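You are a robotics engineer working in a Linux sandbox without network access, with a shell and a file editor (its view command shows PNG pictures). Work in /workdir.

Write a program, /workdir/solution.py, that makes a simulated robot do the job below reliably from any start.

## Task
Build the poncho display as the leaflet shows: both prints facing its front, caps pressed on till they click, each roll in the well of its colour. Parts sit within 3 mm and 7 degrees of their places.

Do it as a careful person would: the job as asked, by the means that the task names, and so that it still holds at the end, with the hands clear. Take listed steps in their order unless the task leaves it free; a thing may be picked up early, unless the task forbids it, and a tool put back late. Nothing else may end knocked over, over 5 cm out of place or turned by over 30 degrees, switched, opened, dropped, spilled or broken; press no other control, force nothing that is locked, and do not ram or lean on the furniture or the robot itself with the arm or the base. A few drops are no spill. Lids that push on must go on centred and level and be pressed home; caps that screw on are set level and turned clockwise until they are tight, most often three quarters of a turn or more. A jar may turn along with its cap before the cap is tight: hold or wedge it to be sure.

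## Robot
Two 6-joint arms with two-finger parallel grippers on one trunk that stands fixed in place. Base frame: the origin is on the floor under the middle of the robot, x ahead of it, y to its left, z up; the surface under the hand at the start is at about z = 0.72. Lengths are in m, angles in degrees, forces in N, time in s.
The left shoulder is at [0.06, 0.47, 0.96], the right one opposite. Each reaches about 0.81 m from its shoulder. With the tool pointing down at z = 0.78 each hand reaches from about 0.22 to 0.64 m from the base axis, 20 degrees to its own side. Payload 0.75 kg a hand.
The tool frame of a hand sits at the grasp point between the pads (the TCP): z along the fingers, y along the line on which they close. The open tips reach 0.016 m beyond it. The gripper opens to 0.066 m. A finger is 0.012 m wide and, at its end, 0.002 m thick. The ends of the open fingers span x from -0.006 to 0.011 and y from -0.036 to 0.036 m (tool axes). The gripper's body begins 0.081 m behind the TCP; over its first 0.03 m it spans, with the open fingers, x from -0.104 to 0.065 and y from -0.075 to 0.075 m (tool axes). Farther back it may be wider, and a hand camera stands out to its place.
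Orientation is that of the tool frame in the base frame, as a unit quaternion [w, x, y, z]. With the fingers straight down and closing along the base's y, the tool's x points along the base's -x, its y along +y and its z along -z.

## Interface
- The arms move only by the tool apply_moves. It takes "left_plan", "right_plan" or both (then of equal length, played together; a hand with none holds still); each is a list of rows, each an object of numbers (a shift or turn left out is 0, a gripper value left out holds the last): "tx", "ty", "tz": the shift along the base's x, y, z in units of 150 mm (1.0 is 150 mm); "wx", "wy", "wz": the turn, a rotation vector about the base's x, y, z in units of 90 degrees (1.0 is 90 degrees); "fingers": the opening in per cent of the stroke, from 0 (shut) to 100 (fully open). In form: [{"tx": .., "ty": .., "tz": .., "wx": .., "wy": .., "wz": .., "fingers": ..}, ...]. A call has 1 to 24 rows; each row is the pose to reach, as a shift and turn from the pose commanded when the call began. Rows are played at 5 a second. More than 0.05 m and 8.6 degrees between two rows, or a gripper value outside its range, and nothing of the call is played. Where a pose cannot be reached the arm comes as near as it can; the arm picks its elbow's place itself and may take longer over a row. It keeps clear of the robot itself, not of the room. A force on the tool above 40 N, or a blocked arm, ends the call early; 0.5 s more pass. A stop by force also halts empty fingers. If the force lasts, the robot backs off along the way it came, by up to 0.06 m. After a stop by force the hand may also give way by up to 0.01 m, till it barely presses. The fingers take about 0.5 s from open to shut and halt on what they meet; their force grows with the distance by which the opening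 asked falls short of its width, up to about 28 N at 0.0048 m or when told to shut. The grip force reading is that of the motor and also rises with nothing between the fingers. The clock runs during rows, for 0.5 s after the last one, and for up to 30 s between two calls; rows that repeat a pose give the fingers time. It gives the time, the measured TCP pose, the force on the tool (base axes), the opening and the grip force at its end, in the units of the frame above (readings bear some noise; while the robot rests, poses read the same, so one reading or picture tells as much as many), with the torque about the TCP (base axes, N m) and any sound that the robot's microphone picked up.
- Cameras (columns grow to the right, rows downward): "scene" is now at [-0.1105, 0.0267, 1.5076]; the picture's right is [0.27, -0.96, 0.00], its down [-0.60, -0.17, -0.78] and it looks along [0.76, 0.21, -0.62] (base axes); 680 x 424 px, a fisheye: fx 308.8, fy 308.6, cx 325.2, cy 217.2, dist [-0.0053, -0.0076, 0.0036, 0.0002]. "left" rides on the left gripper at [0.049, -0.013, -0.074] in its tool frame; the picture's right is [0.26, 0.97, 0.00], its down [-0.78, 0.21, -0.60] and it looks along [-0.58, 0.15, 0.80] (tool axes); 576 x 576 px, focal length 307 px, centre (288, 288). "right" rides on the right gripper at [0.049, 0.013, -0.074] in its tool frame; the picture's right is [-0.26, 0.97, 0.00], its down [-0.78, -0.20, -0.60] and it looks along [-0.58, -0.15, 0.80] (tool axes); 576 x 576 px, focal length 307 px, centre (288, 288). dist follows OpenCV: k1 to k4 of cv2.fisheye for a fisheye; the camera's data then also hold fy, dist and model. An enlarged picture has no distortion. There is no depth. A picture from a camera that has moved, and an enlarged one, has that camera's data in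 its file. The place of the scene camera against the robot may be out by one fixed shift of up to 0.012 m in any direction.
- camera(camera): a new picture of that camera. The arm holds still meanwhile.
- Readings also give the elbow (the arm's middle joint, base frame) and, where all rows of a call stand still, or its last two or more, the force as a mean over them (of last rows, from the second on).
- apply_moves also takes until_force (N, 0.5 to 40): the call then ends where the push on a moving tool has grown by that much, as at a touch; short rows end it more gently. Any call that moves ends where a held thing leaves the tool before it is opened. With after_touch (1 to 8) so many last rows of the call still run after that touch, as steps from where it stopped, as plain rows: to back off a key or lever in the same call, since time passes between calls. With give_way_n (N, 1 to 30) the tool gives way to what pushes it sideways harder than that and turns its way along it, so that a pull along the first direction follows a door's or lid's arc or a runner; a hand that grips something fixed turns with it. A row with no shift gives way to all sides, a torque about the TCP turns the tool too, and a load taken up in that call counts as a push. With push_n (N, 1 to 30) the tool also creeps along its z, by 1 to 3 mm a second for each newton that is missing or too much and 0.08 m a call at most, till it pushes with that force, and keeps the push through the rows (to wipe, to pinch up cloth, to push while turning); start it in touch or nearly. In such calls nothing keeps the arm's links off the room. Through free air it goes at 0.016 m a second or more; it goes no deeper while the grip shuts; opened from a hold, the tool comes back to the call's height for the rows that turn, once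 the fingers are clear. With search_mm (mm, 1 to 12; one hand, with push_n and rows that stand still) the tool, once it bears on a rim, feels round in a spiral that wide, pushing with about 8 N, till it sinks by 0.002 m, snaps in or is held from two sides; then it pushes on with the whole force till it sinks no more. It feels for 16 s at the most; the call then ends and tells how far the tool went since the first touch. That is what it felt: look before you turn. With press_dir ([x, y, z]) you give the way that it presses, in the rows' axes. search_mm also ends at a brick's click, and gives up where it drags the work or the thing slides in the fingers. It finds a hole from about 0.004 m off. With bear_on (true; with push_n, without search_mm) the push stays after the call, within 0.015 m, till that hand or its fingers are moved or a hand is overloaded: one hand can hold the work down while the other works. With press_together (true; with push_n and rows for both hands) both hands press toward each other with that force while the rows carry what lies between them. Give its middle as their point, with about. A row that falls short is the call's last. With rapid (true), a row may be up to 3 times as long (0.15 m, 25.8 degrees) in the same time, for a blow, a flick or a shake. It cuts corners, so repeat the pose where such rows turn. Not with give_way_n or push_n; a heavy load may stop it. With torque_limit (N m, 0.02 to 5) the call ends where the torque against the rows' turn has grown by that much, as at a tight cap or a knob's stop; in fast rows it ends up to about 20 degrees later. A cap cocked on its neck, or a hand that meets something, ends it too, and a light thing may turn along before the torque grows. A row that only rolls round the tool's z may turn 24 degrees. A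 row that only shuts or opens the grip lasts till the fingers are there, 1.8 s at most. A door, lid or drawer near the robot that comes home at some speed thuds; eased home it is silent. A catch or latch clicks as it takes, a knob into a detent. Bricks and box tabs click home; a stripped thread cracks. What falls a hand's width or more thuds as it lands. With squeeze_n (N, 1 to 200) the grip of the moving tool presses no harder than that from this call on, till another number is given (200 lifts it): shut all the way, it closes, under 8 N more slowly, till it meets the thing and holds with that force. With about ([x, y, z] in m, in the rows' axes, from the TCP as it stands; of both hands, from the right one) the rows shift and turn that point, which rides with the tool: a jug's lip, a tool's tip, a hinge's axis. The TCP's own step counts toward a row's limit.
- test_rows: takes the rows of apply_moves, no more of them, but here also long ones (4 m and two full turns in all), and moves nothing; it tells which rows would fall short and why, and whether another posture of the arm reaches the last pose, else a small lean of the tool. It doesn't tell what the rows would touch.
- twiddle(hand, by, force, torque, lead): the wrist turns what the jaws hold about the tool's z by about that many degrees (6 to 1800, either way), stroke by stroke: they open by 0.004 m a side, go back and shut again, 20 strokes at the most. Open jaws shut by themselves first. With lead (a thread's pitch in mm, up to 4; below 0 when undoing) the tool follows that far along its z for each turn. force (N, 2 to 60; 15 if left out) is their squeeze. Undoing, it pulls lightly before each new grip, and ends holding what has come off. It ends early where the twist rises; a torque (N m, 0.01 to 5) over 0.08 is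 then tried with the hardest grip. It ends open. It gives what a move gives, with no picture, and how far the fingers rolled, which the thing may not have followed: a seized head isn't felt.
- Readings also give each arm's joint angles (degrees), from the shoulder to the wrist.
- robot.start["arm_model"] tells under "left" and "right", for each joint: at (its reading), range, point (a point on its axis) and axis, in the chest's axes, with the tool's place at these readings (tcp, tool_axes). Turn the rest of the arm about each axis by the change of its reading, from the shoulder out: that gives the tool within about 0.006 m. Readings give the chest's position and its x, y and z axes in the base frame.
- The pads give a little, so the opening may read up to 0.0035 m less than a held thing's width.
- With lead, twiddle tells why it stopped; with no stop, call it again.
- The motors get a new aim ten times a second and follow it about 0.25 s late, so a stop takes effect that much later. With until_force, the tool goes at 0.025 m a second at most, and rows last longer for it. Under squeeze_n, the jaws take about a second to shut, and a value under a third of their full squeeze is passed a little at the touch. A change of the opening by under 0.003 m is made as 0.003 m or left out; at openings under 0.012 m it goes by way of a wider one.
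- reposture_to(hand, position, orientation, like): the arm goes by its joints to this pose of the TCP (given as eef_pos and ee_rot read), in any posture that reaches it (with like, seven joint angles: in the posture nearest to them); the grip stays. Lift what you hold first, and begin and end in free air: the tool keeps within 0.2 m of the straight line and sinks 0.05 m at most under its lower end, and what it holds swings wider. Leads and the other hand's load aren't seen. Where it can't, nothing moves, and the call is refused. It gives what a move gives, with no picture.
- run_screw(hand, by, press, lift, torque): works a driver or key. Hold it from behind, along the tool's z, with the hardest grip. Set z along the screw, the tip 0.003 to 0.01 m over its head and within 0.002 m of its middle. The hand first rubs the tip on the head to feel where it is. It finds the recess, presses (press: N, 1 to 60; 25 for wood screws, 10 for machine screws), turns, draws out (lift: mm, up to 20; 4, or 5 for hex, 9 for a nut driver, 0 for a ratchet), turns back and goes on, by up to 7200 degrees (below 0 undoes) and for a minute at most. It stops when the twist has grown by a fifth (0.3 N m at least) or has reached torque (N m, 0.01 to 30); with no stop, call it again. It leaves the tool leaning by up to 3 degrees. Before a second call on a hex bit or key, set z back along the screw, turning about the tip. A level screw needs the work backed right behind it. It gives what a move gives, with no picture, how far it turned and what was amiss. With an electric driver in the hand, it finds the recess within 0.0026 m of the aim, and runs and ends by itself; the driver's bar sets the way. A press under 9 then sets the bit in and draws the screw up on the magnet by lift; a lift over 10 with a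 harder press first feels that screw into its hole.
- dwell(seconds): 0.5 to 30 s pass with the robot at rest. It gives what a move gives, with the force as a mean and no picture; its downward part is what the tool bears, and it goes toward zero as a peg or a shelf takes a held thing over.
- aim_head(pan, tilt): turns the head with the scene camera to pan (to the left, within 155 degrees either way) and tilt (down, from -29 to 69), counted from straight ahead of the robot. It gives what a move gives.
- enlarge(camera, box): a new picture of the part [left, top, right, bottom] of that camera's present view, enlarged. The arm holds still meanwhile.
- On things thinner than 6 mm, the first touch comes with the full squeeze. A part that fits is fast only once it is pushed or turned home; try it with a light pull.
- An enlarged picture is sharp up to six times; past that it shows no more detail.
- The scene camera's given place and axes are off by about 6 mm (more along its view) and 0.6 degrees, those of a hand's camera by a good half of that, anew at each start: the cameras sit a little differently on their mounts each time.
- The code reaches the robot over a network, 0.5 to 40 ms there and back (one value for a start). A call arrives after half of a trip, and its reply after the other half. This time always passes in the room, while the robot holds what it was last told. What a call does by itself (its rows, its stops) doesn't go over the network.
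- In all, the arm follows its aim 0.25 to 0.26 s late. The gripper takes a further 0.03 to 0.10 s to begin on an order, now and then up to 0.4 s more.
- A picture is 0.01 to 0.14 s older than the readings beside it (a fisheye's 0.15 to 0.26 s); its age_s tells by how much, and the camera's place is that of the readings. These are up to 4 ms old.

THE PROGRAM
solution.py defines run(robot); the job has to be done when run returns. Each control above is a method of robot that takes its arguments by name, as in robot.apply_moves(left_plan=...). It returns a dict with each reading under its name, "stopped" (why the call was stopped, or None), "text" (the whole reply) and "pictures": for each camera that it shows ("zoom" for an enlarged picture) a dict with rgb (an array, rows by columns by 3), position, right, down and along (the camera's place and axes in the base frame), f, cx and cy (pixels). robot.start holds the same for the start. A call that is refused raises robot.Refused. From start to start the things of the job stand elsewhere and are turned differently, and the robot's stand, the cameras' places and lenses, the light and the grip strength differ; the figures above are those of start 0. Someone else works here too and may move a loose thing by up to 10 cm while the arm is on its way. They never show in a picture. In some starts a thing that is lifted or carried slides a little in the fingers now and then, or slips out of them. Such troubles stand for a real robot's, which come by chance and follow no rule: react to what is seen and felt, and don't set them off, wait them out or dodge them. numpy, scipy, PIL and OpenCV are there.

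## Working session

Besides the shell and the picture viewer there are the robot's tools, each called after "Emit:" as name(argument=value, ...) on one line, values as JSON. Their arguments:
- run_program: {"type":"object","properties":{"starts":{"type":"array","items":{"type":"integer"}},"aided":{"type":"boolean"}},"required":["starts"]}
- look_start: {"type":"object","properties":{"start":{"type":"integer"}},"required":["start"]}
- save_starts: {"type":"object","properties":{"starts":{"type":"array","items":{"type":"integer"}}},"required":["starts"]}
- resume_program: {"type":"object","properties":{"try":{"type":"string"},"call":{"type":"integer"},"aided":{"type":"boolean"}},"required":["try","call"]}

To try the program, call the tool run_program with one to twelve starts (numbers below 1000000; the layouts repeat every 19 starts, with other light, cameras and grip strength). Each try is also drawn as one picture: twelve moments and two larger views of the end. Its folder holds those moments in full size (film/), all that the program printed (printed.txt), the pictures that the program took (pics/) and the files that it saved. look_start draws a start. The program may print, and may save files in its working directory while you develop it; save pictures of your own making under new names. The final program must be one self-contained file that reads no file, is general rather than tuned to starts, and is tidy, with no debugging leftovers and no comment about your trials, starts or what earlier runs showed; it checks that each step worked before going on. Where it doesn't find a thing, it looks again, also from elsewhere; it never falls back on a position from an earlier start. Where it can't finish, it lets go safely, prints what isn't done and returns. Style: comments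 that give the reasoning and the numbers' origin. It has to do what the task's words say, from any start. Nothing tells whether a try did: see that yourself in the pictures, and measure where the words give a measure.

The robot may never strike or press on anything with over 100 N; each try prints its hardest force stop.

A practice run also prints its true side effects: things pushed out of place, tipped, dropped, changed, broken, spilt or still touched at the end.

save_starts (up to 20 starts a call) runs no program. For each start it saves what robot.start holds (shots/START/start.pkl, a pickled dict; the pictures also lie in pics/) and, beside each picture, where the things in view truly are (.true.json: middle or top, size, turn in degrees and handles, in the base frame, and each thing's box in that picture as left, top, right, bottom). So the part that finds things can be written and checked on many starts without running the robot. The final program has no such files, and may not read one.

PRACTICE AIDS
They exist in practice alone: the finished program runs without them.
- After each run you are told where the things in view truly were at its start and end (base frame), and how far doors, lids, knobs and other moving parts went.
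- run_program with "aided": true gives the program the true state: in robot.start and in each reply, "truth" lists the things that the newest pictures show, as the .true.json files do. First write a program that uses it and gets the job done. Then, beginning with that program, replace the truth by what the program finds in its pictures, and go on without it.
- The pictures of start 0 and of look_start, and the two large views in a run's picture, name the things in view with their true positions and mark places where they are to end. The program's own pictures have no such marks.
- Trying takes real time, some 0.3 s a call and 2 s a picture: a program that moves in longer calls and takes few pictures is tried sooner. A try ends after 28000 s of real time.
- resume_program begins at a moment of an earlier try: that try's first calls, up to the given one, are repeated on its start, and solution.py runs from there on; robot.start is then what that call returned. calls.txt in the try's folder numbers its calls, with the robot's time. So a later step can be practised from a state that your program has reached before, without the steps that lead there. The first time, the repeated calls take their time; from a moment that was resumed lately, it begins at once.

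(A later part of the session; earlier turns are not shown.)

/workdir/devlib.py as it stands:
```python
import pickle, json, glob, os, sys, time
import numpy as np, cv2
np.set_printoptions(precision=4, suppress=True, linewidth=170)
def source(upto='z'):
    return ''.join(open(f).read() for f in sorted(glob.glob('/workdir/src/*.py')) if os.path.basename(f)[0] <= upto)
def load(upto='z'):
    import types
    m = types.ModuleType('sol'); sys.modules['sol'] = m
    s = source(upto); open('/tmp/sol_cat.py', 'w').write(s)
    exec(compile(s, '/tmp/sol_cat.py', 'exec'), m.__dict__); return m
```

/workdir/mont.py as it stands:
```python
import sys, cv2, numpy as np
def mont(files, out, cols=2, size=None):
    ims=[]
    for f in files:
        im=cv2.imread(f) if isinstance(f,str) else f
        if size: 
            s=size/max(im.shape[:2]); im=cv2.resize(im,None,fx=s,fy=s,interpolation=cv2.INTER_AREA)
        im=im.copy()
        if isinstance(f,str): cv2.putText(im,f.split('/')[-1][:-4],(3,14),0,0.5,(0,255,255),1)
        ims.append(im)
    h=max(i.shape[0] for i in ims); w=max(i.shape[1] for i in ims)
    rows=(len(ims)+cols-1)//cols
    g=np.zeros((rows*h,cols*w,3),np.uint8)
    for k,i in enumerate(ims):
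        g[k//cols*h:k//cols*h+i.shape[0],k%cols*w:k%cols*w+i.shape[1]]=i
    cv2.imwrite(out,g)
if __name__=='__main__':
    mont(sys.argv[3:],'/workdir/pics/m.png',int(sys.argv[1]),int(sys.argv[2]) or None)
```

Emit:
run_program(starts=[55,57,59,60,61,63,64,65,68,71,74,75])

```text
start 55: the program ran to its end; ended at 992 s after 597 calls; force stops 0; side effects: none; picture: runs/018_start55/film.png
truly, at the start (base frame, m): display plinth middle [0.489, -0.006, 0.749], turned 109.0 degrees; display sign middle [0.395, -0.22, 0.797], turned 179.0 degrees; shelf strip middle [0.277, 0.001, 0.749], turned -91.0 degrees; grooved post middle [0.469, -0.301, 0.812], turned 179.0 degrees; grooved post middle [0.384, -0.3, 0.812], turned 179.0 degrees; red poncho roll middle [0.295, 0.241, 0.776], turned -91.0 degrees; orange poncho roll middle [0.475, 0.239, 0.776], turned -91.0 degrees; yellow poncho roll middle [0.385, 0.24, 0.776], turned -91.0 degrees; green poncho roll middle [0.296, 0.331, 0.776], turned -91.0 degrees; blue poncho roll middle [0.476, 0.329, 0.776], turned -91.0 degrees; purple poncho roll middle [0.386, 0.33, 0.776], turned -91.0 degrees; drop cap middle [0.289, -0.253, 0.746], turned -174.0 degrees; drop cap middle [0.269, -0.353, 0.746], turned 30.0 degrees; grey parts board middle [0.392, 0.0, 0.733], turned -91.0 degrees
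truly, at the end (base frame, m): display plinth middle [0.432, -0.007, 0.749], turned 90.0 degrees; display sign middle [0.383, -0.008, 0.837], turned 90.0 degrees; shelf strip middle [0.491, -0.006, 0.777], turned 90.0 degrees; grooved post middle [0.383, -0.147, 0.832], turned 90.0 degrees; grooved post middle [0.381, 0.132, 0.832], turned -90.0 degrees; red poncho roll middle [0.445, -0.131, 0.796], turned -1.0 degrees; orange poncho roll middle [0.495, 0.277, 0.755], turned -8.0 degrees; yellow poncho roll middle [0.445, -0.082, 0.796], turned 60.0 degrees; green poncho roll middle [0.444, 0.018, 0.796], turned 90.0 degrees; blue poncho roll middle [0.443, 0.067, 0.796], turned -90.0 degrees; purple poncho roll middle [0.443, 0.117, 0.796], turned -77.0 degrees; drop cap middle [0.381, 0.134, 0.924], turned 178.0 degrees; drop cap middle [0.383, -0.149, 0.924], turned 136.0 degrees
fit_roll: the orange roll is not where it should be
fit_roll: the orange roll is not where it should be
fit_roll: the orange roll is not where it should be
fit_roll: the orange roll is not where it should be
fit_roll: the orange roll is not where it should be
fit_roll: the orange roll is not where it should be
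fit_roll: the orange roll is not where it should be
fit_roll: the orange roll is not where it should be
fit_roll: the orange roll is not where it should be
fit_roll: the orange roll is not where it should be
fit_roll: the orange roll is not where it should be
fit_roll: the orange roll is not where it should be
Not in place: orange roll

start 57: the program ran to its end; ended at 1021 s after 633 calls; force stops 0; side effects: none; picture: runs/018_start57/film.png
truly, at the start (base frame, m): display plinth middle [0.493, 0.007, 0.749], turned 82.0 degrees; display sign middle [0.453, -0.233, 0.797], turned 179.0 degrees; shelf strip middle [0.335, -0.012, 0.749], turned -91.0 degrees; grooved post middle [0.527, -0.314, 0.812], turned 179.0 degrees; grooved post middle [0.442, -0.313, 0.812], turned 179.0 degrees; red poncho roll middle [0.353, 0.228, 0.776], turned -91.0 degrees; orange poncho roll middle [0.533, 0.226, 0.776], turned -91.0 degrees; yellow poncho roll middle [0.443, 0.227, 0.776], turned -91.0 degrees; green poncho roll middle [0.355, 0.318, 0.776], turned -91.0 degrees; blue poncho roll middle [0.535, 0.316, 0.776], turned -91.0 degrees; purple poncho roll middle [0.445, 0.317, 0.776], turned -91.0 degrees; drop cap middle [0.347, -0.297, 0.746], turned 89.0 degrees; drop cap middle [0.363, -0.356, 0.746], turned 109.0 degrees; grey parts board middle [0.45, -0.013, 0.733], turned -91.0 degrees
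truly, at the end (base frame, m): display plinth middle [0.448, 0.005, 0.749], turned 89.0 degrees; display sign middle [0.398, 0.006, 0.837], turned 89.0 degrees; shelf strip middle [0.506, 0.004, 0.777], turned 89.0 degrees; grooved post middle [0.395, -0.134, 0.832], turned 89.0 degrees; grooved post middle [0.401, 0.146, 0.832], turned -91.0 degrees; red poncho roll middle [0.458, -0.12, 0.796], turned -83.0 degrees; orange poncho roll middle [0.458, -0.071, 0.796], turned -17.0 degrees; yellow poncho roll middle [0.459, -0.02, 0.796], turned -28.0 degrees; green poncho roll middle [0.46, 0.029, 0.796], turned 119.0 degrees; blue poncho roll middle [0.461, 0.079, 0.796], turned -117.0 degrees; purple poncho roll middle [0.463, 0.129, 0.796], turned -106.0 degrees; drop cap middle [0.401, 0.148, 0.924], turned 42.0 degrees; drop cap middle [0.395, -0.136, 0.924], turned 61.0 degrees
fit_roll: the yellow roll is not where it should be
fit_roll: the red roll has left the fingers
fit_roll: the red roll is not where it should be
The display is built.

start 59: the program ran to its end; ended at 858 s after 512 calls; force stops 0; side effects: none; picture: runs/018_start59/film.png
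truly, at the start (base frame, m): display plinth middle [0.456, 0.043, 0.749], turned 84.0 degrees; display sign middle [0.4, -0.208, 0.797], turned 179.0 degrees; shelf strip middle [0.283, 0.014, 0.749], turned -91.0 degrees; grooved post middle [0.474, -0.288, 0.812], turned 179.0 degrees; grooved post middle [0.389, -0.287, 0.812], turned 179.0 degrees; red poncho roll middle [0.301, 0.254, 0.776], turned -91.0 degrees; orange poncho roll middle [0.481, 0.251, 0.776], turned -91.0 degrees; yellow poncho roll middle [0.391, 0.253, 0.776], turned -91.0 degrees; green poncho roll middle [0.302, 0.344, 0.776], turned -91.0 degrees; blue poncho roll middle [0.482, 0.341, 0.776], turned -91.0 degrees; purple poncho roll middle [0.392, 0.343, 0.776], turned -91.0 degrees; drop cap middle [0.307, -0.269, 0.746], turned -47.0 degrees; drop cap middle [0.293, -0.341, 0.746], turned 89.0 degrees; grey parts board middle [0.398, 0.012, 0.733], turned -91.0 degrees; poncho display leaflet middle [0.722, 0.005, 0.853], turned -91.0 degrees
truly, at the end (base frame, m): display plinth middle [0.428, 0.005, 0.749], turned 89.0 degrees; display sign middle [0.378, 0.006, 0.837], turned 89.0 degrees; shelf strip middle [0.487, 0.004, 0.777], turned 89.0 degrees; grooved post middle [0.376, -0.135, 0.832], turned 88.0 degrees; grooved post middle [0.38, 0.145, 0.832], turned -91.0 degrees; red poncho roll middle [0.439, -0.119, 0.796], turned 74.0 degrees; orange poncho roll middle [0.439, -0.07, 0.796], turned 73.0 degrees; yellow poncho roll middle [0.439, -0.02, 0.796], turned 73.0 degrees; green poncho roll middle [0.441, 0.029, 0.796], turned 103.0 degrees; blue poncho roll middle [0.441, 0.079, 0.796], turned -107.0 degrees; purple poncho roll middle [0.443, 0.129, 0.796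], turned -92.0 degrees; drop cap middle [0.38, 0.147, 0.925], turned -77.0 degrees; drop cap middle [0.376, -0.136, 0.925], turned -168.0 degrees
The display is built.

start 60: the program ran to its end; ended at 892 s after 544 calls; force stops 0; side effects: none; picture: runs/018_start60/film.png
truly, at the start (base frame, m): display plinth middle [0.487, 0.055, 0.749], turned 75.0 degrees; display sign middle [0.452, -0.18, 0.797], turned 178.0 degrees; shelf strip middle [0.339, 0.043, 0.749], turned -92.0 degrees; grooved post middle [0.525, -0.263, 0.812], turned 178.0 degrees; grooved post middle [0.44, -0.26, 0.812], turned 178.0 degrees; red poncho roll middle [0.362, 0.283, 0.776], turned -92.0 degrees; orange poncho roll middle [0.542, 0.277, 0.776], turned -92.0 degrees; yellow poncho roll middle [0.452, 0.28, 0.776], turned -92.0 degrees; green poncho roll middle [0.365, 0.373, 0.776], turned -92.0 degrees; blue poncho roll middle [0.545, 0.367, 0.776], turned -92.0 degrees; purple poncho roll middle [0.455, 0.37, 0.776], turned -92.0 degrees; drop cap middle [0.365, -0.218, 0.746], turned -81.0 degrees; drop cap middle [0.343, -0.312, 0.746], turned 88.0 degrees; grey parts board middle [0.454, 0.04, 0.733], turned -92.0 degrees
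truly, at the end (base frame, m): display plinth middle [0.475, 0.02, 0.749], turned 87.0 degrees; display sign middle [0.425, 0.023, 0.837], turned 86.0 degrees; shelf strip middle [0.533, 0.017, 0.777], turned 87.0 degrees; grooved post middle [0.416, -0.117, 0.832], turned 88.0 degrees; grooved post middle [0.433, 0.162, 0.832], turned -93.0 degrees; red poncho roll middle [0.479, -0.106, 0.796], turned -81.0 degrees; orange poncho roll middle [0.482, -0.055, 0.796], turned 143.0 degrees; yellow poncho roll middle [0.486, -0.007, 0.796], turned 145.0 degrees; green poncho roll middle [0.487, 0.044, 0.796], turned 115.0 degrees; blue poncho roll middle [0.492, 0.093, 0.796], turned -125.0 degrees; purple poncho roll middle [0.495, 0.144, 0.796], turned 100.0 degrees; drop cap middle [0.433, 0.164, 0.924], turned 163.0 degrees; drop cap middle [0.416, -0.119, 0.925], turned 10.0 degrees
fit_cap: stopped in row 4 (right hand): the held thing left the tool; the commanded pose is now the measured one
The display is built.

start 61: the program ran to its end; ended at 1181 s after 812 calls; force stops 0; side effects: none; picture: runs/018_start61/film.png
truly, at the start (base frame, m): display plinth middle [0.543, -0.041, 0.749], turned -90.0 degrees; display sign middle [0.499, -0.262, 0.797], turned -180.0 degrees; shelf strip middle [0.378, -0.042, 0.749], turned -90.0 degrees; grooved post middle [0.575, -0.341, 0.812], turned -180.0 degrees; grooved post middle [0.49, -0.342, 0.812], turned -180.0 degrees; red poncho roll middle [0.392, 0.198, 0.776], turned -90.0 degrees; orange poncho roll middle [0.572, 0.199, 0.776], turned -90.0 degrees; yellow poncho roll middle [0.482, 0.198, 0.776], turned -90.0 degrees; green poncho roll middle [0.391, 0.288, 0.776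], turned -90.0 degrees; blue poncho roll middle [0.571, 0.289, 0.776], turned -90.0 degrees; purple poncho roll middle [0.481, 0.288, 0.776], turned -90.0 degrees; drop cap middle [0.395, -0.327, 0.746], turned 90.0 degrees; drop cap middle [0.395, -0.397, 0.746], turned 90.0 degrees; grey parts board middle [0.493, -0.042, 0.733], turned -90.0 degrees
truly, at the end (base frame, m): display plinth middle [0.486, -0.011, 0.749], turned -90.0 degrees; display sign middle [0.536, -0.011, 0.837], turned -90.0 degrees; shelf strip middle [0.429, -0.01, 0.777], turned -90.0 degrees; grooved post middle [0.537, 0.129, 0.832], turned -90.0 degrees; grooved post middle [0.536, -0.151, 0.832], turned 90.0 degrees; red poncho roll middle [0.475, 0.113, 0.796], turned -59.0 degrees; orange poncho roll middle [0.57, 0.2, 0.776], turned -90.0 degrees; yellow poncho roll middle [0.475, 0.065, 0.796], turned 15.0 degrees; green poncho roll middle [0.474, -0.036, 0.796], turned 1.0 degrees; blue poncho roll middle [0.474, -0.087, 0.796], turned -59.0 degrees; purple poncho roll middle [0.475, -0.136, 0.796], turned -29.0 degrees; drop cap middle [0.536, 0.13, 0.925], turned 172.0 degrees; drop cap middle [0.536, -0.153, 0.924], turned 72.0 degrees
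fit_roll: the orange roll is not where it should be
fit_roll: the orange roll is not where it should be
fit_roll: the orange roll is not where it should be
fit_roll: the orange roll is not where it should be
fit_roll: no hand can bring the orange roll to its place
fit_roll: no hand can bring the orange roll to its place
fit_roll: no hand can bring the orange roll to its place
fit_roll: no hand can bring the orange roll to its place
fit_roll: no hand can bring the orange roll to its place
fit_roll: no hand can bring the orange roll to its place
fit_roll: no hand can bring the orange roll to its place
fit_roll: no hand can bring the orange roll to its place
Not in place: orange roll

start 63: the program ran to its end; ended at 833 s after 531 calls; force stops 0; side effects: none; picture: runs/018_start63/film.png
truly, at the start (base frame, m): display plinth middle [0.496, 0.037, 0.749], turned 104.0 degrees; display sign middle [0.405, -0.21, 0.797], turned -180.0 degrees; shelf strip middle [0.285, 0.01, 0.749], turned -90.0 degrees; grooved post middle [0.48, -0.29, 0.812], turned -180.0 degrees; grooved post middle [0.395, -0.29, 0.812], turned -180.0 degrees; red poncho roll middle [0.3, 0.25, 0.776], turned -90.0 degrees; orange poncho roll middle [0.48, 0.25, 0.776], turned -90.0 degrees; yellow poncho roll middle [0.39, 0.25, 0.776], turned -90.0 degrees; green poncho roll middle [0.3, 0.34, 0.776], turned -90.0 degrees; blue poncho roll middle [0.48, 0.34, 0.776], turned -90.0 degrees; purple poncho roll middle [0.39, 0.34, 0.776], turned -90.0 degrees; drop cap middle [0.3, -0.275, 0.746], turned 90.0 degrees; drop cap middle [0.3, -0.345, 0.746], turned 90.0 degrees; grey parts board middle [0.4, 0.01, 0.733], turned -90.0 degrees
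truly, at the end (base frame, m): display plinth middle [0.438, -0.003, 0.749], turned 90.0 degrees; display sign middle [0.388, -0.003, 0.837], turned 90.0 degrees; shelf strip middle [0.496, -0.003, 0.777], turned 90.0 degrees; grooved post middle [0.389, -0.143, 0.832], turned 90.0 degrees; grooved post middle [0.387, 0.137, 0.832], turned -90.0 degrees; red poncho roll middle [0.452, -0.128, 0.796], turned -88.0 degrees; orange poncho roll middle [0.451, -0.077, 0.796], turned 76.0 degrees; yellow poncho roll middle [0.451, -0.027, 0.796], turned 137.0 degrees; green poncho roll middle [0.449, 0.021, 0.796], turned -103.0 degrees; blue poncho roll middle [0.45, 0.071, 0.796], turned -89.0 degrees; purple poncho roll middle [0.45, 0.122, 0.796], turned -74.0 degrees; drop cap middle [0.387, 0.139, 0.924], turned 91.0 degrees; drop cap middle [0.389, -0.145, 0.924], turned -166.0 degrees
The display is built.

start 64: the program ran to its end; ended at 783 s after 521 calls; force stops 0; side effects: none; picture: runs/018_start64/film.png
truly, at the start (base frame, m): display plinth middle [0.486, 0.116, 0.749], turned -60.0 degrees; display sign middle [0.444, -0.127, 0.797], turned 180.0 degrees; shelf strip middle [0.325, 0.093, 0.749], turned -90.0 degrees; grooved post middle [0.519, -0.208, 0.812], turned 180.0 degrees; grooved post middle [0.434, -0.207, 0.812], turned 180.0 degrees; red poncho roll middle [0.341, 0.333, 0.776], turned -90.0 degrees; orange poncho roll middle [0.521, 0.332, 0.776], turned -90.0 degrees; yellow poncho roll middle [0.431, 0.333, 0.776], turned -90.0 degrees; green poncho roll middle [0.341, 0.423, 0.776], turned -90.0 degrees; blue poncho roll middle [0.521, 0.422, 0.776], turned -90.0 degrees; purple poncho roll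 middle [0.431, 0.423, 0.776], turned -90.0 degrees; drop cap middle [0.347, -0.164, 0.746], turned 73.0 degrees; drop cap middle [0.338, -0.262, 0.746], turned 90.0 degrees; grey parts board middle [0.44, 0.093, 0.733], turned -90.0 degrees
truly, at the end (base frame, m): display plinth middle [0.439, 0.071, 0.749], turned -88.0 degrees; display sign middle [0.489, 0.074, 0.837], turned -88.0 degrees; shelf strip middle [0.382, 0.069, 0.777], turned -88.0 degrees; grooved post middle [0.484, 0.213, 0.832], turned -89.0 degrees; grooved post middle [0.495, -0.066, 0.832], turned 92.0 degrees; red poncho roll middle [0.423, 0.195, 0.796], turned 122.0 degrees; orange poncho roll middle [0.424, 0.145, 0.796], turned 91.0 degrees; yellow poncho roll middle [0.427, 0.096, 0.796], turned -163.0 degrees; green poncho roll middle [0.429, 0.045, 0.796], turned 152.0 degrees; blue poncho roll middle [0.43, -0.005, 0.796], turned 167.0 degrees; purple poncho roll middle [0.433, -0.055, 0.796], turned -28.0 degrees; drop cap middle [0.484, 0.215, 0.924], turned 119.0 degrees; drop cap middle [0.495, -0.068, 0.924], turned 4.0 degrees
fit_cap: the cap is not where it should be
The display is built.

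start 65: the program ran to its end; ended at 773 s after 498 calls; force stops 0; side effects: none; picture: runs/018_start65/film.png
truly, at the start (base frame, m): display plinth middle [0.55, 0.01, 0.749], turned -90.0 degrees; display sign middle [0.505, -0.21, 0.797], turned -180.0 degrees; shelf strip middle [0.385, 0.01, 0.749], turned -90.0 degrees; grooved post middle [0.58, -0.29, 0.812], turned -180.0 degrees; grooved post middle [0.495, -0.29, 0.812], turned -180.0 degrees; red poncho roll middle [0.4, 0.25, 0.776], turned -90.0 degrees; orange poncho roll middle [0.58, 0.25, 0.776], turned -90.0 degrees; yellow poncho roll middle [0.49, 0.25, 0.776], turned -90.0 degrees; green poncho roll middle [0.4, 0.34, 0.776], turned -90.0 degrees; blue poncho roll middle [0.58, 0.34, 0.776], turned -90.0 degrees; purple poncho roll middle [0.49, 0.34, 0.776], turned -90.0 degrees; drop cap middle [0.4, -0.275, 0.746], turned 90.0 degrees; drop cap middle [0.41, -0.348, 0.746], turned -33.0 degrees; grey parts board middle [0.5, 0.01, 0.733], turned -90.0 degrees
truly, at the end (base frame, m): display plinth middle [0.496, 0.001, 0.749], turned -90.0 degrees; display sign middle [0.546, 0.001, 0.837], turned -90.0 degrees; shelf strip middle [0.438, 0.001, 0.777], turned -90.0 degrees; grooved post middle [0.546, 0.141, 0.832], turned -90.0 degrees; grooved post middle [0.546, -0.139, 0.832], turned 90.0 degrees; red poncho roll middle [0.484, 0.125, 0.796], turned -59.0 degrees; orange poncho roll middle [0.484, 0.075, 0.796], turned -90.0 degrees; yellow poncho roll middle [0.485, 0.025, 0.796], turned -164.0 degrees; green poncho roll middle [0.485, -0.025, 0.796], turned 0.0 degrees; blue poncho roll middle [0.485, -0.075, 0.796], turned -75.0 degrees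; purple poncho roll middle [0.485, -0.123, 0.796], turned -150.0 degrees; drop cap middle [0.546, 0.143, 0.924], turned 31.0 degrees; drop cap middle [0.546, -0.141, 0.925], turned -111.0 degrees
The display is built.

start 68: the program ran to its end; ended at 868 s after 535 calls; force stops 0; side effects: none; picture: runs/018_start68/film.png
truly, at the start (base frame, m): display plinth middle [0.479, 0.024, 0.749], turned 73.0 degrees; display sign middle [0.453, -0.218, 0.797], turned 179.0 degrees; shelf strip middle [0.335, 0.003, 0.749], turned -91.0 degrees; grooved post middle [0.528, -0.299, 0.812], turned 179.0 degrees; grooved post middle [0.443, -0.298, 0.812], turned 179.0 degrees; red poncho roll middle [0.353, 0.243, 0.776], turned -91.0 degrees; orange poncho roll middle [0.533, 0.241, 0.776], turned -91.0 degrees; yellow poncho roll middle [0.443, 0.242, 0.776], turned -91.0 degrees; green poncho roll middle [0.353, 0.333, 0.776], turned -91.0 degrees; blue poncho roll middle [0.533, 0.331, 0.776], turned -91.0 degrees; purple poncho roll middle [0.443, 0.332, 0.776], turned -91.0 degrees; drop cap middle [0.35, -0.256, 0.746], turned 104.0 degrees; drop cap middle [0.347, -0.352, 0.746], turned 89.0 degrees; grey parts board middle [0.45, 0.002, 0.733], turned -91.0 degrees
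truly, at the end (base frame, m): display plinth middle [0.475, 0.008, 0.749], turned 88.0 degrees; display sign middle [0.425, 0.011, 0.837], turned 88.0 degrees; shelf strip middle [0.534, 0.006, 0.777], turned 88.0 degrees; grooved post middle [0.42, -0.13, 0.832], turned 88.0 degrees; grooved post middle [0.43, 0.15, 0.832], turned -92.0 degrees; red poncho roll middle [0.482, -0.118, 0.796], turned -78.0 degrees; orange poncho roll middle [0.484, -0.067, 0.796], turned -78.0 degrees; yellow poncho roll middle [0.486, -0.017, 0.796], turned -78.0 degrees; green poncho roll middle [0.487, 0.033, 0.796], turned 118.0 degrees; blue poncho roll middle [0.49, 0.083, 0.796], turned -123.0 degrees; purple poncho roll middle [0.492, 0.132, 0.796], turned -108.0 degrees; drop cap middle [0.43, 0.152, 0.925], turned 42.0 degrees; drop cap middle [0.42, -0.132, 0.925], turned 12.0 degrees
fit_cap: stopped in row 4 (right hand): the held thing left the tool; the commanded pose is now the measured one
The display is built.

start 71: the program ran to its end; ended at 1098 s after 703 calls; force stops 0; side effects: none; picture: runs/018_start71/film.png
truly, at the start (base frame, m): display plinth middle [0.567, 0.033, 0.749], turned 70.0 degrees; display sign middle [0.509, -0.172, 0.797], turned -180.0 degrees; shelf strip middle [0.389, 0.048, 0.749], turned -90.0 degrees; grooved post middle [0.584, -0.252, 0.812], turned -180.0 degrees; grooved post middle [0.499, -0.252, 0.812], turned -180.0 degrees; red poncho roll middle [0.403, 0.288, 0.776], turned -90.0 degrees; orange poncho roll middle [0.583, 0.288, 0.776], turned -90.0 degrees; yellow poncho roll middle [0.493, 0.288, 0.776], turned -90.0 degrees; green poncho roll middle [0.403, 0.378, 0.776], turned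 -90.0 degrees; blue poncho roll middle [0.583, 0.378, 0.776], turned -90.0 degrees; purple poncho roll middle [0.493, 0.378, 0.776], turned -90.0 degrees; drop cap middle [0.39, -0.221, 0.746], turned -77.0 degrees; drop cap middle [0.39, -0.287, 0.746], turned -46.0 degrees; grey parts board middle [0.504, 0.048, 0.733], turned -90.0 degrees
truly, at the end (base frame, m): display plinth middle [0.429, 0.028, 0.749], turned 90.0 degrees; display sign middle [0.38, 0.028, 0.837], turned 90.0 degrees; shelf strip middle [0.487, 0.028, 0.777], turned -90.0 degrees; grooved post middle [0.379, -0.112, 0.832], turned 90.0 degrees; grooved post middle [0.379, 0.168, 0.832], turned -90.0 degrees; red poncho roll middle [0.441, -0.097, 0.796], turned -73.0 degrees; orange poncho roll middle [0.442, -0.046, 0.796], turned -159.0 degrees; yellow poncho roll middle [0.44, 0.003, 0.796], turned 74.0 degrees; green poncho roll middle [0.44, 0.054, 0.796], turned 120.0 degrees; blue poncho roll middle [0.441, 0.103, 0.796], turned -135.0 degrees; purple poncho roll middle [0.442, 0.153, 0.796], turned -120.0 degrees; drop cap middle [0.379, 0.17, 0.924], turned 30.0 degrees; drop cap middle [0.38, -0.114, 0.925], turned -120.0 degrees
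fit_strip: the strip does not go in
fit_strip: the strip does not go in
The display is built.

start 74: the program ran to its end; ended at 857 s after 526 calls; force stops 0; side effects: none; picture: runs/018_start74/film.png
truly, at the start (base frame, m): display plinth middle [0.489, -0.006, 0.749], turned 109.0 degrees; display sign middle [0.395, -0.22, 0.797], turned 179.0 degrees; shelf strip middle [0.277, 0.001, 0.749], turned -91.0 degrees; grooved post middle [0.469, -0.301, 0.812], turned 179.0 degrees; grooved post middle [0.384, -0.3, 0.812], turned 179.0 degrees; red poncho roll middle [0.295, 0.241, 0.776], turned -91.0 degrees; orange poncho roll middle [0.475, 0.239, 0.776], turned -91.0 degrees; yellow poncho roll middle [0.385, 0.24, 0.776], turned -91.0 degrees; green poncho roll middle [0.296, 0.331, 0.776], turned -91.0 degrees; blue poncho roll middle [0.476, 0.329, 0.776], turned -91.0 degrees; purple poncho roll middle [0.386, 0.33, 0.776], turned -91.0 degrees; drop cap middle [0.289, -0.253, 0.746], turned -174.0 degrees; drop cap middle [0.269, -0.353, 0.746], turned 30.0 degrees; grey parts board middle [0.392, 0.0, 0.733], turned -91.0 degrees
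truly, at the end (base frame, m): display plinth middle [0.432, -0.007, 0.749], turned 91.0 degrees; display sign middle [0.382, -0.008, 0.837], turned 91.0 degrees; shelf strip middle [0.489, -0.006, 0.777], turned 91.0 degrees; grooved post middle [0.383, -0.148, 0.832], turned 93.0 degrees; grooved post middle [0.38, 0.132, 0.832], turned -89.0 degrees; red poncho roll middle [0.445, -0.133, 0.796], turned 76.0 degrees; orange poncho roll middle [0.444, -0.082, 0.796], turned 150.0 degrees; yellow poncho roll middle [0.445, -0.031, 0.796], turned -90.0 degrees; green poncho roll middle [0.444, 0.018, 0.796], turned 88.0 degrees; blue poncho roll middle [0.443, 0.067, 0.796], turned -90.0 degrees; purple poncho roll middle [0.441, 0.117, 0.796], turned -75.0 degrees; drop cap middle [0.38, 0.134, 0.925], turned -90.0 degrees; drop cap middle [0.383, -0.15, 0.924], turned 139.0 degrees
The display is built.

start 75: the program ran to its end; ended at 815 s after 524 calls; force stops 0; side effects: none; picture: runs/018_start75/film.png
truly, at the start (base frame, m): display plinth middle [0.599, -0.077, 0.749], turned -94.0 degrees; display sign middle [0.493, -0.33, 0.797], turned -180.0 degrees; shelf strip middle [0.373, -0.11, 0.749], turned -90.0 degrees; grooved post middle [0.568, -0.41, 0.812], turned -180.0 degrees; grooved post middle [0.483, -0.41, 0.812], turned -180.0 degrees; red poncho roll middle [0.388, 0.13, 0.776], turned -90.0 degrees; orange poncho roll middle [0.568, 0.13, 0.776], turned -90.0 degrees; yellow poncho roll middle [0.478, 0.13, 0.776], turned -90.0 degrees; green poncho roll middle [0.388, 0.22, 0.776], turned -90.0 degrees; blue poncho roll middle [0.568, 0.22, 0.776], turned -90.0 degrees; purple poncho roll middle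 [0.478, 0.22, 0.776], turned -90.0 degrees; drop cap middle [0.388, -0.395, 0.746], turned 90.0 degrees; drop cap middle [0.386, -0.454, 0.746], turned 89.0 degrees; grey parts board middle [0.488, -0.11, 0.733], turned -90.0 degrees
truly, at the end (base frame, m): display plinth middle [0.485, -0.073, 0.749], turned -91.0 degrees; display sign middle [0.535, -0.073, 0.837], turned -91.0 degrees; shelf strip middle [0.427, -0.071, 0.777], turned -91.0 degrees; grooved post middle [0.538, 0.066, 0.832], turned -92.0 degrees; grooved post middle [0.531, -0.214, 0.832], turned 89.0 degrees; red poncho roll middle [0.477, 0.052, 0.796], turned -62.0 degrees; orange poncho roll middle [0.475, 0.002, 0.796], turned -106.0 degrees; yellow poncho roll middle [0.474, -0.048, 0.796], turned -47.0 degrees; green poncho roll middle [0.473, -0.098, 0.796], turned -166.0 degrees; blue poncho roll middle [0.472, -0.146, 0.796], turned -106.0 degrees; purple poncho roll middle [0.469, -0.197, 0.796], turned -107.0 degrees; drop cap middle [0.538, 0.068, 0.924], turned 58.0 degrees; drop cap middle [0.531, -0.215, 0.925], turned 28.0 degrees
The display is built.
```

```bash
cd /workdir; cat lg.sh; cat dev.py | head -120; ls runs/018_start61 | head -30
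```

```text
#!/bin/sh
# lg.sh RUN_START from_call to_call [fits]
awk -v a=$2 -v b=$3 '{ if (match($0,/^\[ *[0-9]+/)) c=substr($0,2,RLENGTH-1)+0; if (c>=a && c<=b) print }' runs/$1/dev.txt | grep -v "^  File\|^    \|^Trace\|^$\|^\^\|^<run_path" | { if [ -z "$4" ]; then grep -v "fit v"; else cat; fi; } | sed 's/ dq \[[^]]*\]//; s/ [0-9.]*s cpu//; s/  */ /g; s/\[ /[/g; s/, /,/g' | cut -c1-170


# ===================================================================== development hooks
import pickle as _pk, time as _time, io as _io, traceback as _tb, os as _os
np.set_printoptions(precision=2, suppress=True, linewidth=200)
class _Log:
    f = open('dev.txt', 'w'); bin = open('dev.pkl', 'wb'); calls = 0; t = 0; views = 0; truth = None; cpu0 = _time.process_time(); quiet = 0
def log(*a):
    print(f'[{_Log.calls:3d} {_Log.t:5.0f}s]', *a, file=_Log.f, flush=True)
def dump(*a): _pk.dump(a, _Log.bin); _Log.bin.flush()
class _Robot:
    def __init__(s, r): s._r = r; s.start = r.start; s.Refused = r.Refused
    def __getattr__(s, name):
        def call(**kw):
            try: rep = getattr(s._r, name)(**kw)
            except Exception as e: log('REFUSED', name, str(e)[:300]); raise
            finally: _Log.calls += 1
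            t0 = _Log.t; _Log.t = rep.get('time_s', _Log.t)
            if rep.get('truth'): _Log.truth = rep['truth']
            if name not in ('enlarge', 'camera'):
                if name == 'reposture_to' and _Log.calls > 3:
                    h = kw['hand']; log('   reposture', h, f'{_Log.t - t0:.1f}s moved', ((np.array(rep[h + '_eef_pos']) - _Log.last[h + '_eef_pos']) * 1e3).round(1))
                _Log.last = rep
                extra = [l for l in rep['text'].split('\n') if l and not l.startswith(('time_s', 'left_', 'right_', 'chest', 'head', 'left joints allow', 'right joints allow', 'stops so far'))]
                if extra or rep['stopped']: log('   text:', name, extra, rep['stopped'] if rep['stopped'] not in extra else '')
            return rep
        return call
def mmdeg(T): x = untwist(T); return np.r_[x[:3] * 1e3, np.degrees(x[3:])].round(1)
_view = Scene.view
def _view2(self, points, arm=None):
    v = _view(self, points, arm); _Log.views += 1; v.no = _Log.views; v.cam = arm.hand if arm else 'scene'
    dump('view', v.no, v.cam, _Log.calls, cv2.imencode('.jpg', v.rgb[..., ::-1], [1, 94])[1].tobytes(), v.focal, v.centre, v.eye.world(), _Log.truth); return v
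Scene.view = _view2
_fit = Scene.fit
_SH = {BOARD: 'BOARD', PLINTH: 'PLINTH', SIGN: 'SIGN', STRIP: 'STRIP', POST: 'POST', CAP: 'CAP', ROLL: 'ROLL'}
def _fit2(self, view, part, doubt=None):
    import sys
    t = _time.process_time(); m = _fit(self, view, part, doubt); dt = _time.process_time() - t
    if sys._getframe(1).f_code.co_name == 'audit' and (m.share > part.shape.sure or not tells(m, part)): return m
    exp = inverse(view.eye.world()) @ part.world(); cov = self.covers(view, part)
    E = visible_edges(view, part.shape, m.relative, cov)
    d = self.belief.doubt(part, view.eye) + spread(0.2, 0.1) if doubt is None else doubt
    dump('fit', view.no, part.name, _SH[part.shape], exp, d, m.relative, m.share, E.astype(np.float32), [(s.corners.astype(np.float32), s.planes.astype(np.float32), g) for s, g in cov])
    log(f'   fit v{view.no} {view.cam[0]} {part.name} n={m.count} share={m.share:.2f} d={mmdeg(inverse(exp) @ m.relative)} {dt:.1f}s')
    return m
Scene.fit = _fit2
_follow = Arm.follow
def _follow2(self, path, speed=1.0, opening=None, free=True):
    q0 = self.joints.reading.copy(); t0 = _Log.t
    try: _follow(self, path, speed, opening, free)
    finally:
        goal = np.array(path[-1]); T = tool_at(self.hand, goal); e = (self.joints.world()[:3, 3] - T[:3, 3]) * 1e3
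        cmd = joints_for(self.hand, self.command)[0]
        dump('move', self.hand, q0, np.array(path) - self.joints.offset, cmd, self.joints.reading.copy(), free, speed, self.width)
        log(f'   {self.hand[0]} move {_Log.t - t0:.1f}s to {T[:3, 3].round(3).tolist()} err {e.round(1)} dq {np.degrees(self.joints.true() - goal).round(2)} w={self.width * 1e3:.1f} F={_Log.last[self.hand + "_ft_force"]}')
Arm.follow = _follow2
_run = Arm.run
def _run2(self, rows, opening=None, forces=None):
    r = _run(self, rows, opening, forces)
    if forces is not None and abs(forces[-1][2]) + abs(forces[0][2]) > 0:
        log(f'   {self.hand[0]} push {np.round(forces[-1], 1)} err {((self.joints.world() - tool_at(self.hand, rows[-1]))[:3, 3] * 1e3).round(1)} w={self.width * 1e3:.1f} F={_Log.last[self.hand + "_ft_force"]}')
    return r
Arm.run = _run2
class _P(_pk.Pickler):
    def persistent_id(s, o):
        if isinstance(o, _Robot): return ('robot',)
        if isinstance(o, Shape): return ('g', _SH[o])
        if isinstance(o, type) and globals().get(o.__name__) is o and o.__module__ == Scene.__module__: return ('g', o.__name__)
    def reducer_override(s, o):
        if not isinstance(o, (type, Shape, _Robot)) and type(o).__module__ == Scene.__module__ and hasattr(o, '__dict__') and not callable(o): return (object.__new__, (type(o),), o.__dict__)
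        return NotImplemented
def checkpoint(job, tag):
    _P(open(f'ck_{_Log.calls}_{tag}.pkl', 'wb')).dump((job, _Log.calls, _Log.views)); log('CHECKPOINT', tag, 'cpu', round(_time.process_time() - _Log.cpu0))
def restore(robot, path):
    class U(_pk.Unpickler):
        def persistent_load(s, p): return robot if p[0] == 'robot' else globals()[p[1]]
    job, _Log.calls, _Log.views = U(open(path, 'rb')).load(); return job

def _trace(cls, name, fmt):
    f = getattr(cls, name)
    def g(self, *a, **k):
        t = _time.process_time(); r = f(self, *a, **k); log(name.upper(), fmt(self, r, *a), f'{_time.process_time() - t:.1f}s cpu'); return r
    g.__name__ = name; setattr(cls, name, g)
def _desc(g): return f"x{g[0,3]*1e3:.0f} z{g[2,3]*1e3:.0f} lean{np.degrees(np.arccos(np.clip(-g[2,2], -1, 1))):.0f} head{np.degrees(np.arctan2(g[1,2],g[0,2])):.0f}{' rolled' if g[2,0]>1e-6 else ''}"
def _at(p): return f'{p.name} at {p.world()[:3, 3].round(3).tolist()} yaw {yaw_of(p.world()):.0f} tilt {tilt_of(p.world()):.0f}'
_trace(Planner, 'leg', lambda s, r, part, *a: f'{part.name} cost {r.cost:.1f} ' + (f'{r.arm.hand} {r.berth.kind} [{_desc(r.grip)}]' + (f' -> [{_desc(r.next_grip)}]' if r.next_grip is not None else '') if r.arm else ''))
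_trace(Planner, "hook", lambda s, r, arm, well, *a: f"{arm.hand} well {well[0,3]*1e3:.0f} cost {r[0]:.1f} {_desc(r[1])}")
_trace(Job, "burden", lambda s, r, place: f"{place[:2, 3].round(3).tolist()} {yaw_of(place):.0f} {r:.1f}")
_trace(Fitter, 'height_over', lambda s, r, part, frame: f'{part.name} {r*1e3:.1f} rel {mmdeg(inverse(frame) @ part.world())}')
_trace(Arm, 'haul', lambda s, r, tool, force: f'{s.hand} lag {r[0]*1e3:.1f} err {((s.tool.world()[:3,3]-tool[:3,3])*1e3).round(1)} force {np.round(force, 1)} F {_Log.last[s.hand+"_ft_force"]}')
_trace(Arm, 'grip', lambda s, r, o: f'{s.hand} {o*1e3:.0f} -> {s.width*1e3:.1f}')
_trace(Scene, 'confirm', lambda s, r, views, part, *a: f'{part.name} {r:.0f}' + (f' grip [{_desc(inverse(part.local))}] {mmdeg(part.local)[:3]}' if part.parent in [x.tool for x in s.arms] else ''))
_trace(Scene, 'find', lambda s, r, part, *a: _at(part) if r else part.name + ' not found')
_trace(Scene, 'well_colours', lambda s, r: [x.colour for x in r])
_trace(Job, 'sits', lambda s, r, part, seat, *a: f'{part.name} {r} {mmdeg(inverse(s.scene.plinth.world() @ seat) @ part.world())}')
_trace(Part, 'lose', lambda s, r: _at(s))
_back = Handler.back_out
def _back2(self): log('TROUBLE', _tb.format_exc()[-700:]); _back(self)
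Handler.back_out = _back2
_attempt = Job.attempt
def _attempt2(self, task, *a):
    _Log.step += 1
    if _Log.step <= getattr(self, 'done', 0): return True
    if _Log.step > STOP: return True
    log('STEP', _Log.step, task.__name__, [getattr(x, 'hand', x) for x in a]); r = _attempt(self, task, *a)
    self.done = _Log.step; checkpoint(self, f'step{_Log.step}'); return r
Job.attempt = _attempt2; _Log.step = 0; STOP = 999; RESUME = None
def run(robot):
    robot = _Robot(robot)
    try: (restore(robot, RESUME) if RESUME else Job(robot)).build()
    except Exception:
        log(_tb.format_exc()); print(_tb.format_exc()[-600:])
calls.txt
ck_110_step4.pkl
ck_195_step5.pkl
ck_251_step6.pkl
ck_27_step1.pkl
ck_289_step7.pkl
ck_331_step8.pkl
ck_397_step9.pkl
ck_444_step10.pkl
ck_47_step2.pkl
ck_482_step11.pkl
ck_496_step12.pkl
ck_549_step13.pkl
ck_585_step14.pkl
ck_622_step15.pkl
ck_733_step16.pkl
ck_735_step17.pkl
ck_759_step18.pkl
ck_77_step3.pkl
ck_782_step19.pkl
ck_805_step20.pkl
ck_809_step21.pkl
ck_810_step22.pkl
ck_812_step23.pkl
dev.pkl
dev.txt
film
film.png
pics
printed.txt
```

```bash
cd /workdir; grep -H WELL_COL runs/018*/dev.txt | cut -c1-150; grep -n "FIND\|STEP\|LOSE" runs/018_start61/dev.txt | sed 's/ [0-9.]*s cpu//' | cut -c1-110 | head -70
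```

```text
runs/018_start55/dev.txt:[ 36     4s] WELL_COLOURS ['red', 'yellow', 'orange', 'green', 'blue', 'purple'] 2.5s cpu
runs/018_start57/dev.txt:[ 22     4s] WELL_COLOURS ['red', 'orange', 'yellow', 'green', 'blue', 'purple'] 2.6s cpu
runs/018_start59/dev.txt:[ 22     4s] WELL_COLOURS ['red', 'orange', 'yellow', 'green', 'blue', 'purple'] 2.4s cpu
runs/018_start60/dev.txt:[ 22     5s] WELL_COLOURS ['red', 'orange', 'yellow', 'green', 'blue', 'purple'] 2.4s cpu
runs/018_start61/dev.txt:[ 47     4s] WELL_COLOURS ['red', 'yellow', 'orange', 'green', 'blue', 'purple'] 2.9s cpu
runs/018_start63/dev.txt:[ 25     4s] WELL_COLOURS ['red', 'orange', 'yellow', 'green', 'blue', 'purple'] 2.7s cpu
runs/018_start64/dev.txt:[ 22     4s] WELL_COLOURS ['red', 'orange', 'yellow', 'green', 'blue', 'purple'] 2.3s cpu
runs/018_start65/dev.txt:[ 22     4s] WELL_COLOURS ['red', 'orange', 'yellow', 'green', 'blue', 'purple'] 2.4s cpu
runs/018_start68/dev.txt:[ 22     5s] WELL_COLOURS ['red', 'orange', 'yellow', 'green', 'blue', 'purple'] 2.5s cpu
runs/018_start71/dev.txt:[ 30     4s] WELL_COLOURS ['red', 'orange', 'yellow', 'green', 'blue', 'purple'] 2.3s cpu
runs/018_start74/dev.txt:[ 22     4s] WELL_COLOURS ['red', 'orange', 'yellow', 'green', 'blue', 'purple'] 2.4s cpu
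runs/018_start75/dev.txt:[ 24     5s] WELL_COLOURS ['red', 'orange', 'yellow', 'green', 'blue', 'purple'] 2.0s cpu
1:[  0     0s] STEP 1 survey []
7:[  6     4s] FIND board at [0.485, -0.047, 0.729] yaw 89 tilt 0
13:[  8     4s] FIND plinth at [0.539, -0.047, 0.769] yaw -90 tilt 0
17:[  9     4s] FIND sign at [0.494, -0.268, 0.729] yaw 180 tilt 0
21:[ 10     4s] FIND red roll at [0.391, 0.192, 0.729] yaw 0 tilt 0
28:[ 13     4s] FIND orange roll not found
31:[ 14     4s] FIND yellow roll not found
35:[ 15     4s] FIND green roll at [0.391, 0.282, 0.729] yaw 0 tilt 0
39:[ 16     4s] FIND blue roll at [0.57, 0.281, 0.729] yaw -0 tilt 0
43:[ 17     4s] FIND purple roll at [0.481, 0.281, 0.729] yaw -0 tilt 0
47:[ 18     4s] FIND strip at [0.375, -0.049, 0.729] yaw -90 tilt 0
58:[ 19     4s] FIND post at [0.571, -0.35, 0.729] yaw 180 tilt 0
69:[ 20     4s] FIND post at [0.486, -0.35, 0.729] yaw 179 tilt 0
75:[ 21     4s] FIND cap at [0.391, -0.405, 0.729] yaw 0 tilt 0
81:[ 22     4s] FIND cap at [0.391, -0.335, 0.729] yaw -0 tilt 0
88:[ 26     4s] FIND orange roll not found
91:[ 27     4s] FIND yellow roll not found
93:[ 27     4s] STEP 2 read_wells []
104:[ 33     4s] FIND orange roll not found
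111:[ 36     4s] FIND orange roll not found
118:[ 39     4s] FIND orange roll not found
125:[ 42     4s] FIND orange roll not found
132:[ 45     4s] FIND orange roll not found
137:[ 47     4s] STEP 3 calibrate ['left']
149:[ 53     4s] FIND orange roll not found
156:[ 56     4s] FIND orange roll not found
163:[ 59     4s] FIND orange roll not found
170:[ 62     4s] FIND orange roll not found
177:[ 65     4s] FIND orange roll not found
195:[ 77    86s] STEP 4 calibrate ['right']
211:[ 86    94s] FIND orange roll not found
218:[ 89    94s] FIND orange roll not found
225:[ 92    94s] FIND orange roll not found
232:[ 95    94s] FIND orange roll not found
239:[ 98    94s] FIND orange roll not found
257:[110   130s] STEP 5 place_plinth []
269:[118   137s] FIND orange roll not found
276:[121   137s] FIND orange roll not found
283:[124   137s] FIND orange roll not found
290:[127   137s] FIND orange roll not found
297:[130   137s] FIND orange roll not found
375:[195   228s] STEP 6 fit_post [0]
389:[203   237s] FIND orange roll not found
396:[206   237s] FIND orange roll not found
399:[207   237s] FIND orange roll not found
402:[208   237s] FIND orange roll not found
409:[211   237s] FIND orange roll not found
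526:[251   320s] STEP 7 fit_post [1]
540:[258   327s] FIND orange roll not found
547:[261   327s] FIND orange roll not found
550:[262   327s] FIND orange roll not found
551:[262   327s] FIND orange roll not found
558:[265   327s] FIND orange roll not found
628:[289   383s] STEP 8 fit_sign []
640:[296   390s] FIND orange roll not found
647:[299   390s] FIND orange roll not found
650:[300   390s] FIND orange roll not found
651:[300   390s] FIND orange roll not found
658:[303   390s] FIND orange roll not found
730:[331   453s] STEP 9 fit_cap [0]
742:[338   460s] FIND orange roll not found
749:[341   460s] FIND orange roll not found
752:[342   460s] FIND orange roll not found
753:[342   460s] FIND orange roll not found
760:[345   460s] FIND orange roll not found
851:[397   551s] STEP 10 fit_cap [1]
863:[404   555s] FIND orange roll not found
870:[407   555s] FIND orange roll not found
873:[408   555s] FIND orange roll not found
874:[408   555s] FIND orange roll not found
```

```bash
cd /workdir; grep -n "FIND\|LOSE" runs/018_start55/dev.txt | sed 's/ [0-9.]*s cpu//' | cut -c1-110 | head -30; for s in 55 61; do grep -B8 WELL_COL runs/018_start$s/dev.txt | grep -o "fit v[0-9]*" | tail -1; done
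```

```text
7:[  6     4s] FIND board at [0.393, 0.003, 0.729] yaw 90 tilt 0
13:[  8     4s] FIND plinth at [0.491, -0.002, 0.769] yaw 109 tilt 0
17:[  9     4s] FIND sign at [0.398, -0.217, 0.729] yaw 180 tilt 0
21:[ 10     4s] FIND red roll at [0.295, 0.243, 0.729] yaw 0 tilt 0
28:[ 13     4s] FIND orange roll not found
31:[ 14     4s] FIND yellow roll not found
35:[ 15     4s] FIND green roll at [0.296, 0.333, 0.729] yaw 0 tilt 0
39:[ 16     4s] FIND blue roll at [0.476, 0.332, 0.729] yaw -0 tilt 0
43:[ 17     4s] FIND purple roll at [0.386, 0.332, 0.729] yaw -0 tilt 0
47:[ 18     4s] FIND strip at [0.279, 0.002, 0.729] yaw -90 tilt 0
58:[ 19     4s] FIND post at [0.473, -0.3, 0.729] yaw 180 tilt 0
69:[ 20     4s] FIND post at [0.389, -0.299, 0.729] yaw 179 tilt 0
75:[ 21     4s] FIND cap at [0.274, -0.353, 0.729] yaw 0 tilt 0
81:[ 22     4s] FIND cap at [0.293, -0.253, 0.729] yaw 0 tilt 0
88:[ 26     4s] FIND orange roll not found
91:[ 27     4s] FIND yellow roll not found
105:[ 33     4s] FIND orange roll not found
112:[ 34     4s] FIND orange roll at [0.261, 0.489, 0.759] yaw -96 tilt 97
721:[342   511s] LOSE orange roll at [0.258, 0.491, 0.763] yaw -96 tilt 97
752:[350   528s] LOSE orange roll at [0.258, 0.491, 0.763] yaw -96 tilt 97
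782:[358   544s] LOSE orange roll at [0.258, 0.49, 0.763] yaw -96 tilt 97
813:[366   561s] LOSE orange roll at [0.258, 0.49, 0.763] yaw -96 tilt 97
844:[374   578s] LOSE orange roll at [0.258, 0.49, 0.763] yaw -96 tilt 97
874:[382   594s] LOSE orange roll at [0.258, 0.49, 0.763] yaw -96 tilt 97
1232:[549   897s] LOSE orange roll at [0.258, 0.49, 0.763] yaw -96 tilt 97
1262:[557   913s] LOSE orange roll at [0.258, 0.49, 0.763] yaw -96 tilt 97
1292:[565   930s] LOSE orange roll at [0.258, 0.49, 0.763] yaw -96 tilt 97
1323:[573   947s] LOSE orange roll at [0.258, 0.49, 0.763] yaw -96 tilt 97
1353:[581   963s] LOSE orange roll at [0.258, 0.49, 0.763] yaw -96 tilt 97
1384:[589   980s] LOSE orange roll at [0.258, 0.489, 0.763] yaw -96 tilt 97
fit v31
fit v42
```

```bash
cd /workdir; sed -n 21,32p runs/018_start61/dev.txt | cut -c1-130; sed -n 92,100p runs/018_start61/dev.txt | cut -c1-130;  sed -n 21,32p runs/018_start55/dev.txt | cut -c1-130; python3 rep.py 018_start61 3 600 3n 12n 43n 018_start55:3n 12n 32n
```

```text
[ 10     4s] FIND red roll at [0.391, 0.192, 0.729] yaw 0 tilt 0 0.7s cpu
[ 11     4s]    fit v7 s orange roll n=145 share=0.38 d=[-0.4 -1.4  0.4 -1.4  0.3  0. ] 0.1s
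[ 11     4s]    fit v7 s orange roll n=149 share=0.35 d=[ 1.1  8.8  0.  -0.2  0.1  0. ] 0.0s
[ 12     4s]    fit v8 s orange roll n=91 share=0.11 d=[-0.  -0.8 -0.2  0.  -0.1 -0. ] 0.1s
[ 12     4s]    fit v8 s orange roll n=84 share=0.12 d=[-4.4 -5.7 -0.  -0.  -0.2 -0. ] 0.0s
[ 13     4s]    fit v9 s orange roll n=116 share=0.44 d=[ 4.5 -2.2  0.5 -0.1  0.1  0. ] 0.1s
[ 13     4s]    fit v9 s orange roll n=129 share=0.40 d=[-1.2  0.1  0.  -0.1  0.1  0. ] 0.1s
[ 13     4s] FIND orange roll not found 1.1s cpu
[ 14     4s]    fit v10 s yellow roll n=142 share=0.85 d=[-0.8  0.4  0.3 -0.   0.1  0. ] 0.1s
[ 14     4s]    fit v10 s yellow roll n=142 share=0.85 d=[ 7.1  3.   0.7 -0.   0.2  0. ] 0.1s
[ 14     4s] FIND yellow roll not found 0.5s cpu
[ 15     4s]    fit v11 s green roll n=138 share=0.76 d=[ 0.4 -0.3  0.3 -0.1  0.1 -0. ] 0.1s
[ 27     4s] CHECKPOINT step1 cpu 21
[ 27     4s] STEP 2 read_wells []
[ 28     4s]    fit v24 s plinth n=559 share=0.70 d=[ 0.1 -0.1 -0.   0.   0.  -0. ] 0.0s
[ 29     4s]    fit v25 s orange roll n=95 share=0.50 d=[-5.   2.6 -0.1 -0.2 -0.1 -0. ] 0.2s
[ 29     4s]    fit v25 s orange roll n=91 share=0.12 d=[14.   6.6  0.   0.5 -0.1  0.3] 0.1s
[ 29     4s] CONFIRM orange roll -0 0.3s cpu
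[ 31     4s]    fit v27 s orange roll n=154 share=0.34 d=[-1.7  8.9 -0.2 -0.3  0.1  0. ] 0.1s
[ 31     4s]    fit v27 s orange roll n=154 share=0.34 d=[ 0.9  7.8 -0.1 -0.4  0.1  0. ] 0.1s
[ 32     4s]    fit v28 s orange roll n=96 share=0.10 d=[-0.8 -1.8  0.1 -0.   0.1 -0. ] 0.1s
[ 10     4s] FIND red roll at [0.295, 0.243, 0.729] yaw 0 tilt 0 0.5s cpu
[ 11     4s]    fit v7 s orange roll n=138 share=0.86 d=[ 1.4 -0.2  0.4 -0.   0.1 -0. ] 0.1s
[ 11     4s]    fit v7 s orange roll n=136 share=0.51 d=[-0.2 -0.5 -0.6 -0.4 -0.2  0. ] 0.0s
[ 12     4s]    fit v8 s orange roll n=80 share=0.13 d=[ 3.8 -9.   0.3  0.1 -0.1 -0. ] 0.1s
[ 12     4s]    fit v8 s orange roll n=93 share=0.08 d=[ 1.  -2.2  0.3 -0.   0.1  0. ] 0.1s
[ 13     4s]    fit v9 s orange roll n=138 share=0.35 d=[ 0.6 -0.8  0.1 -0.1 -0.   0. ] 0.1s
[ 13     4s]    fit v9 s orange roll n=138 share=0.36 d=[-0.8  0.8 -0.1 -0.   0.1  0. ] 0.1s
[ 13     4s] FIND orange roll not found 1.1s cpu
[ 14     4s]    fit v10 s yellow roll n=134 share=0.84 d=[-0.1 -0.   0.1 -0.1  0.  -0. ] 0.1s
[ 14     4s]    fit v10 s yellow roll n=134 share=0.50 d=[-1.4 -0.2 -0.1 -0.1  0.2  0. ] 0.0s
[ 14     4s] FIND yellow roll not found 0.4s cpu
[ 15     4s]    fit v11 s green roll n=136 share=0.78 d=[ 0.2  0.4  0.2 -0.1  0.  -0. ] 0.1s
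```

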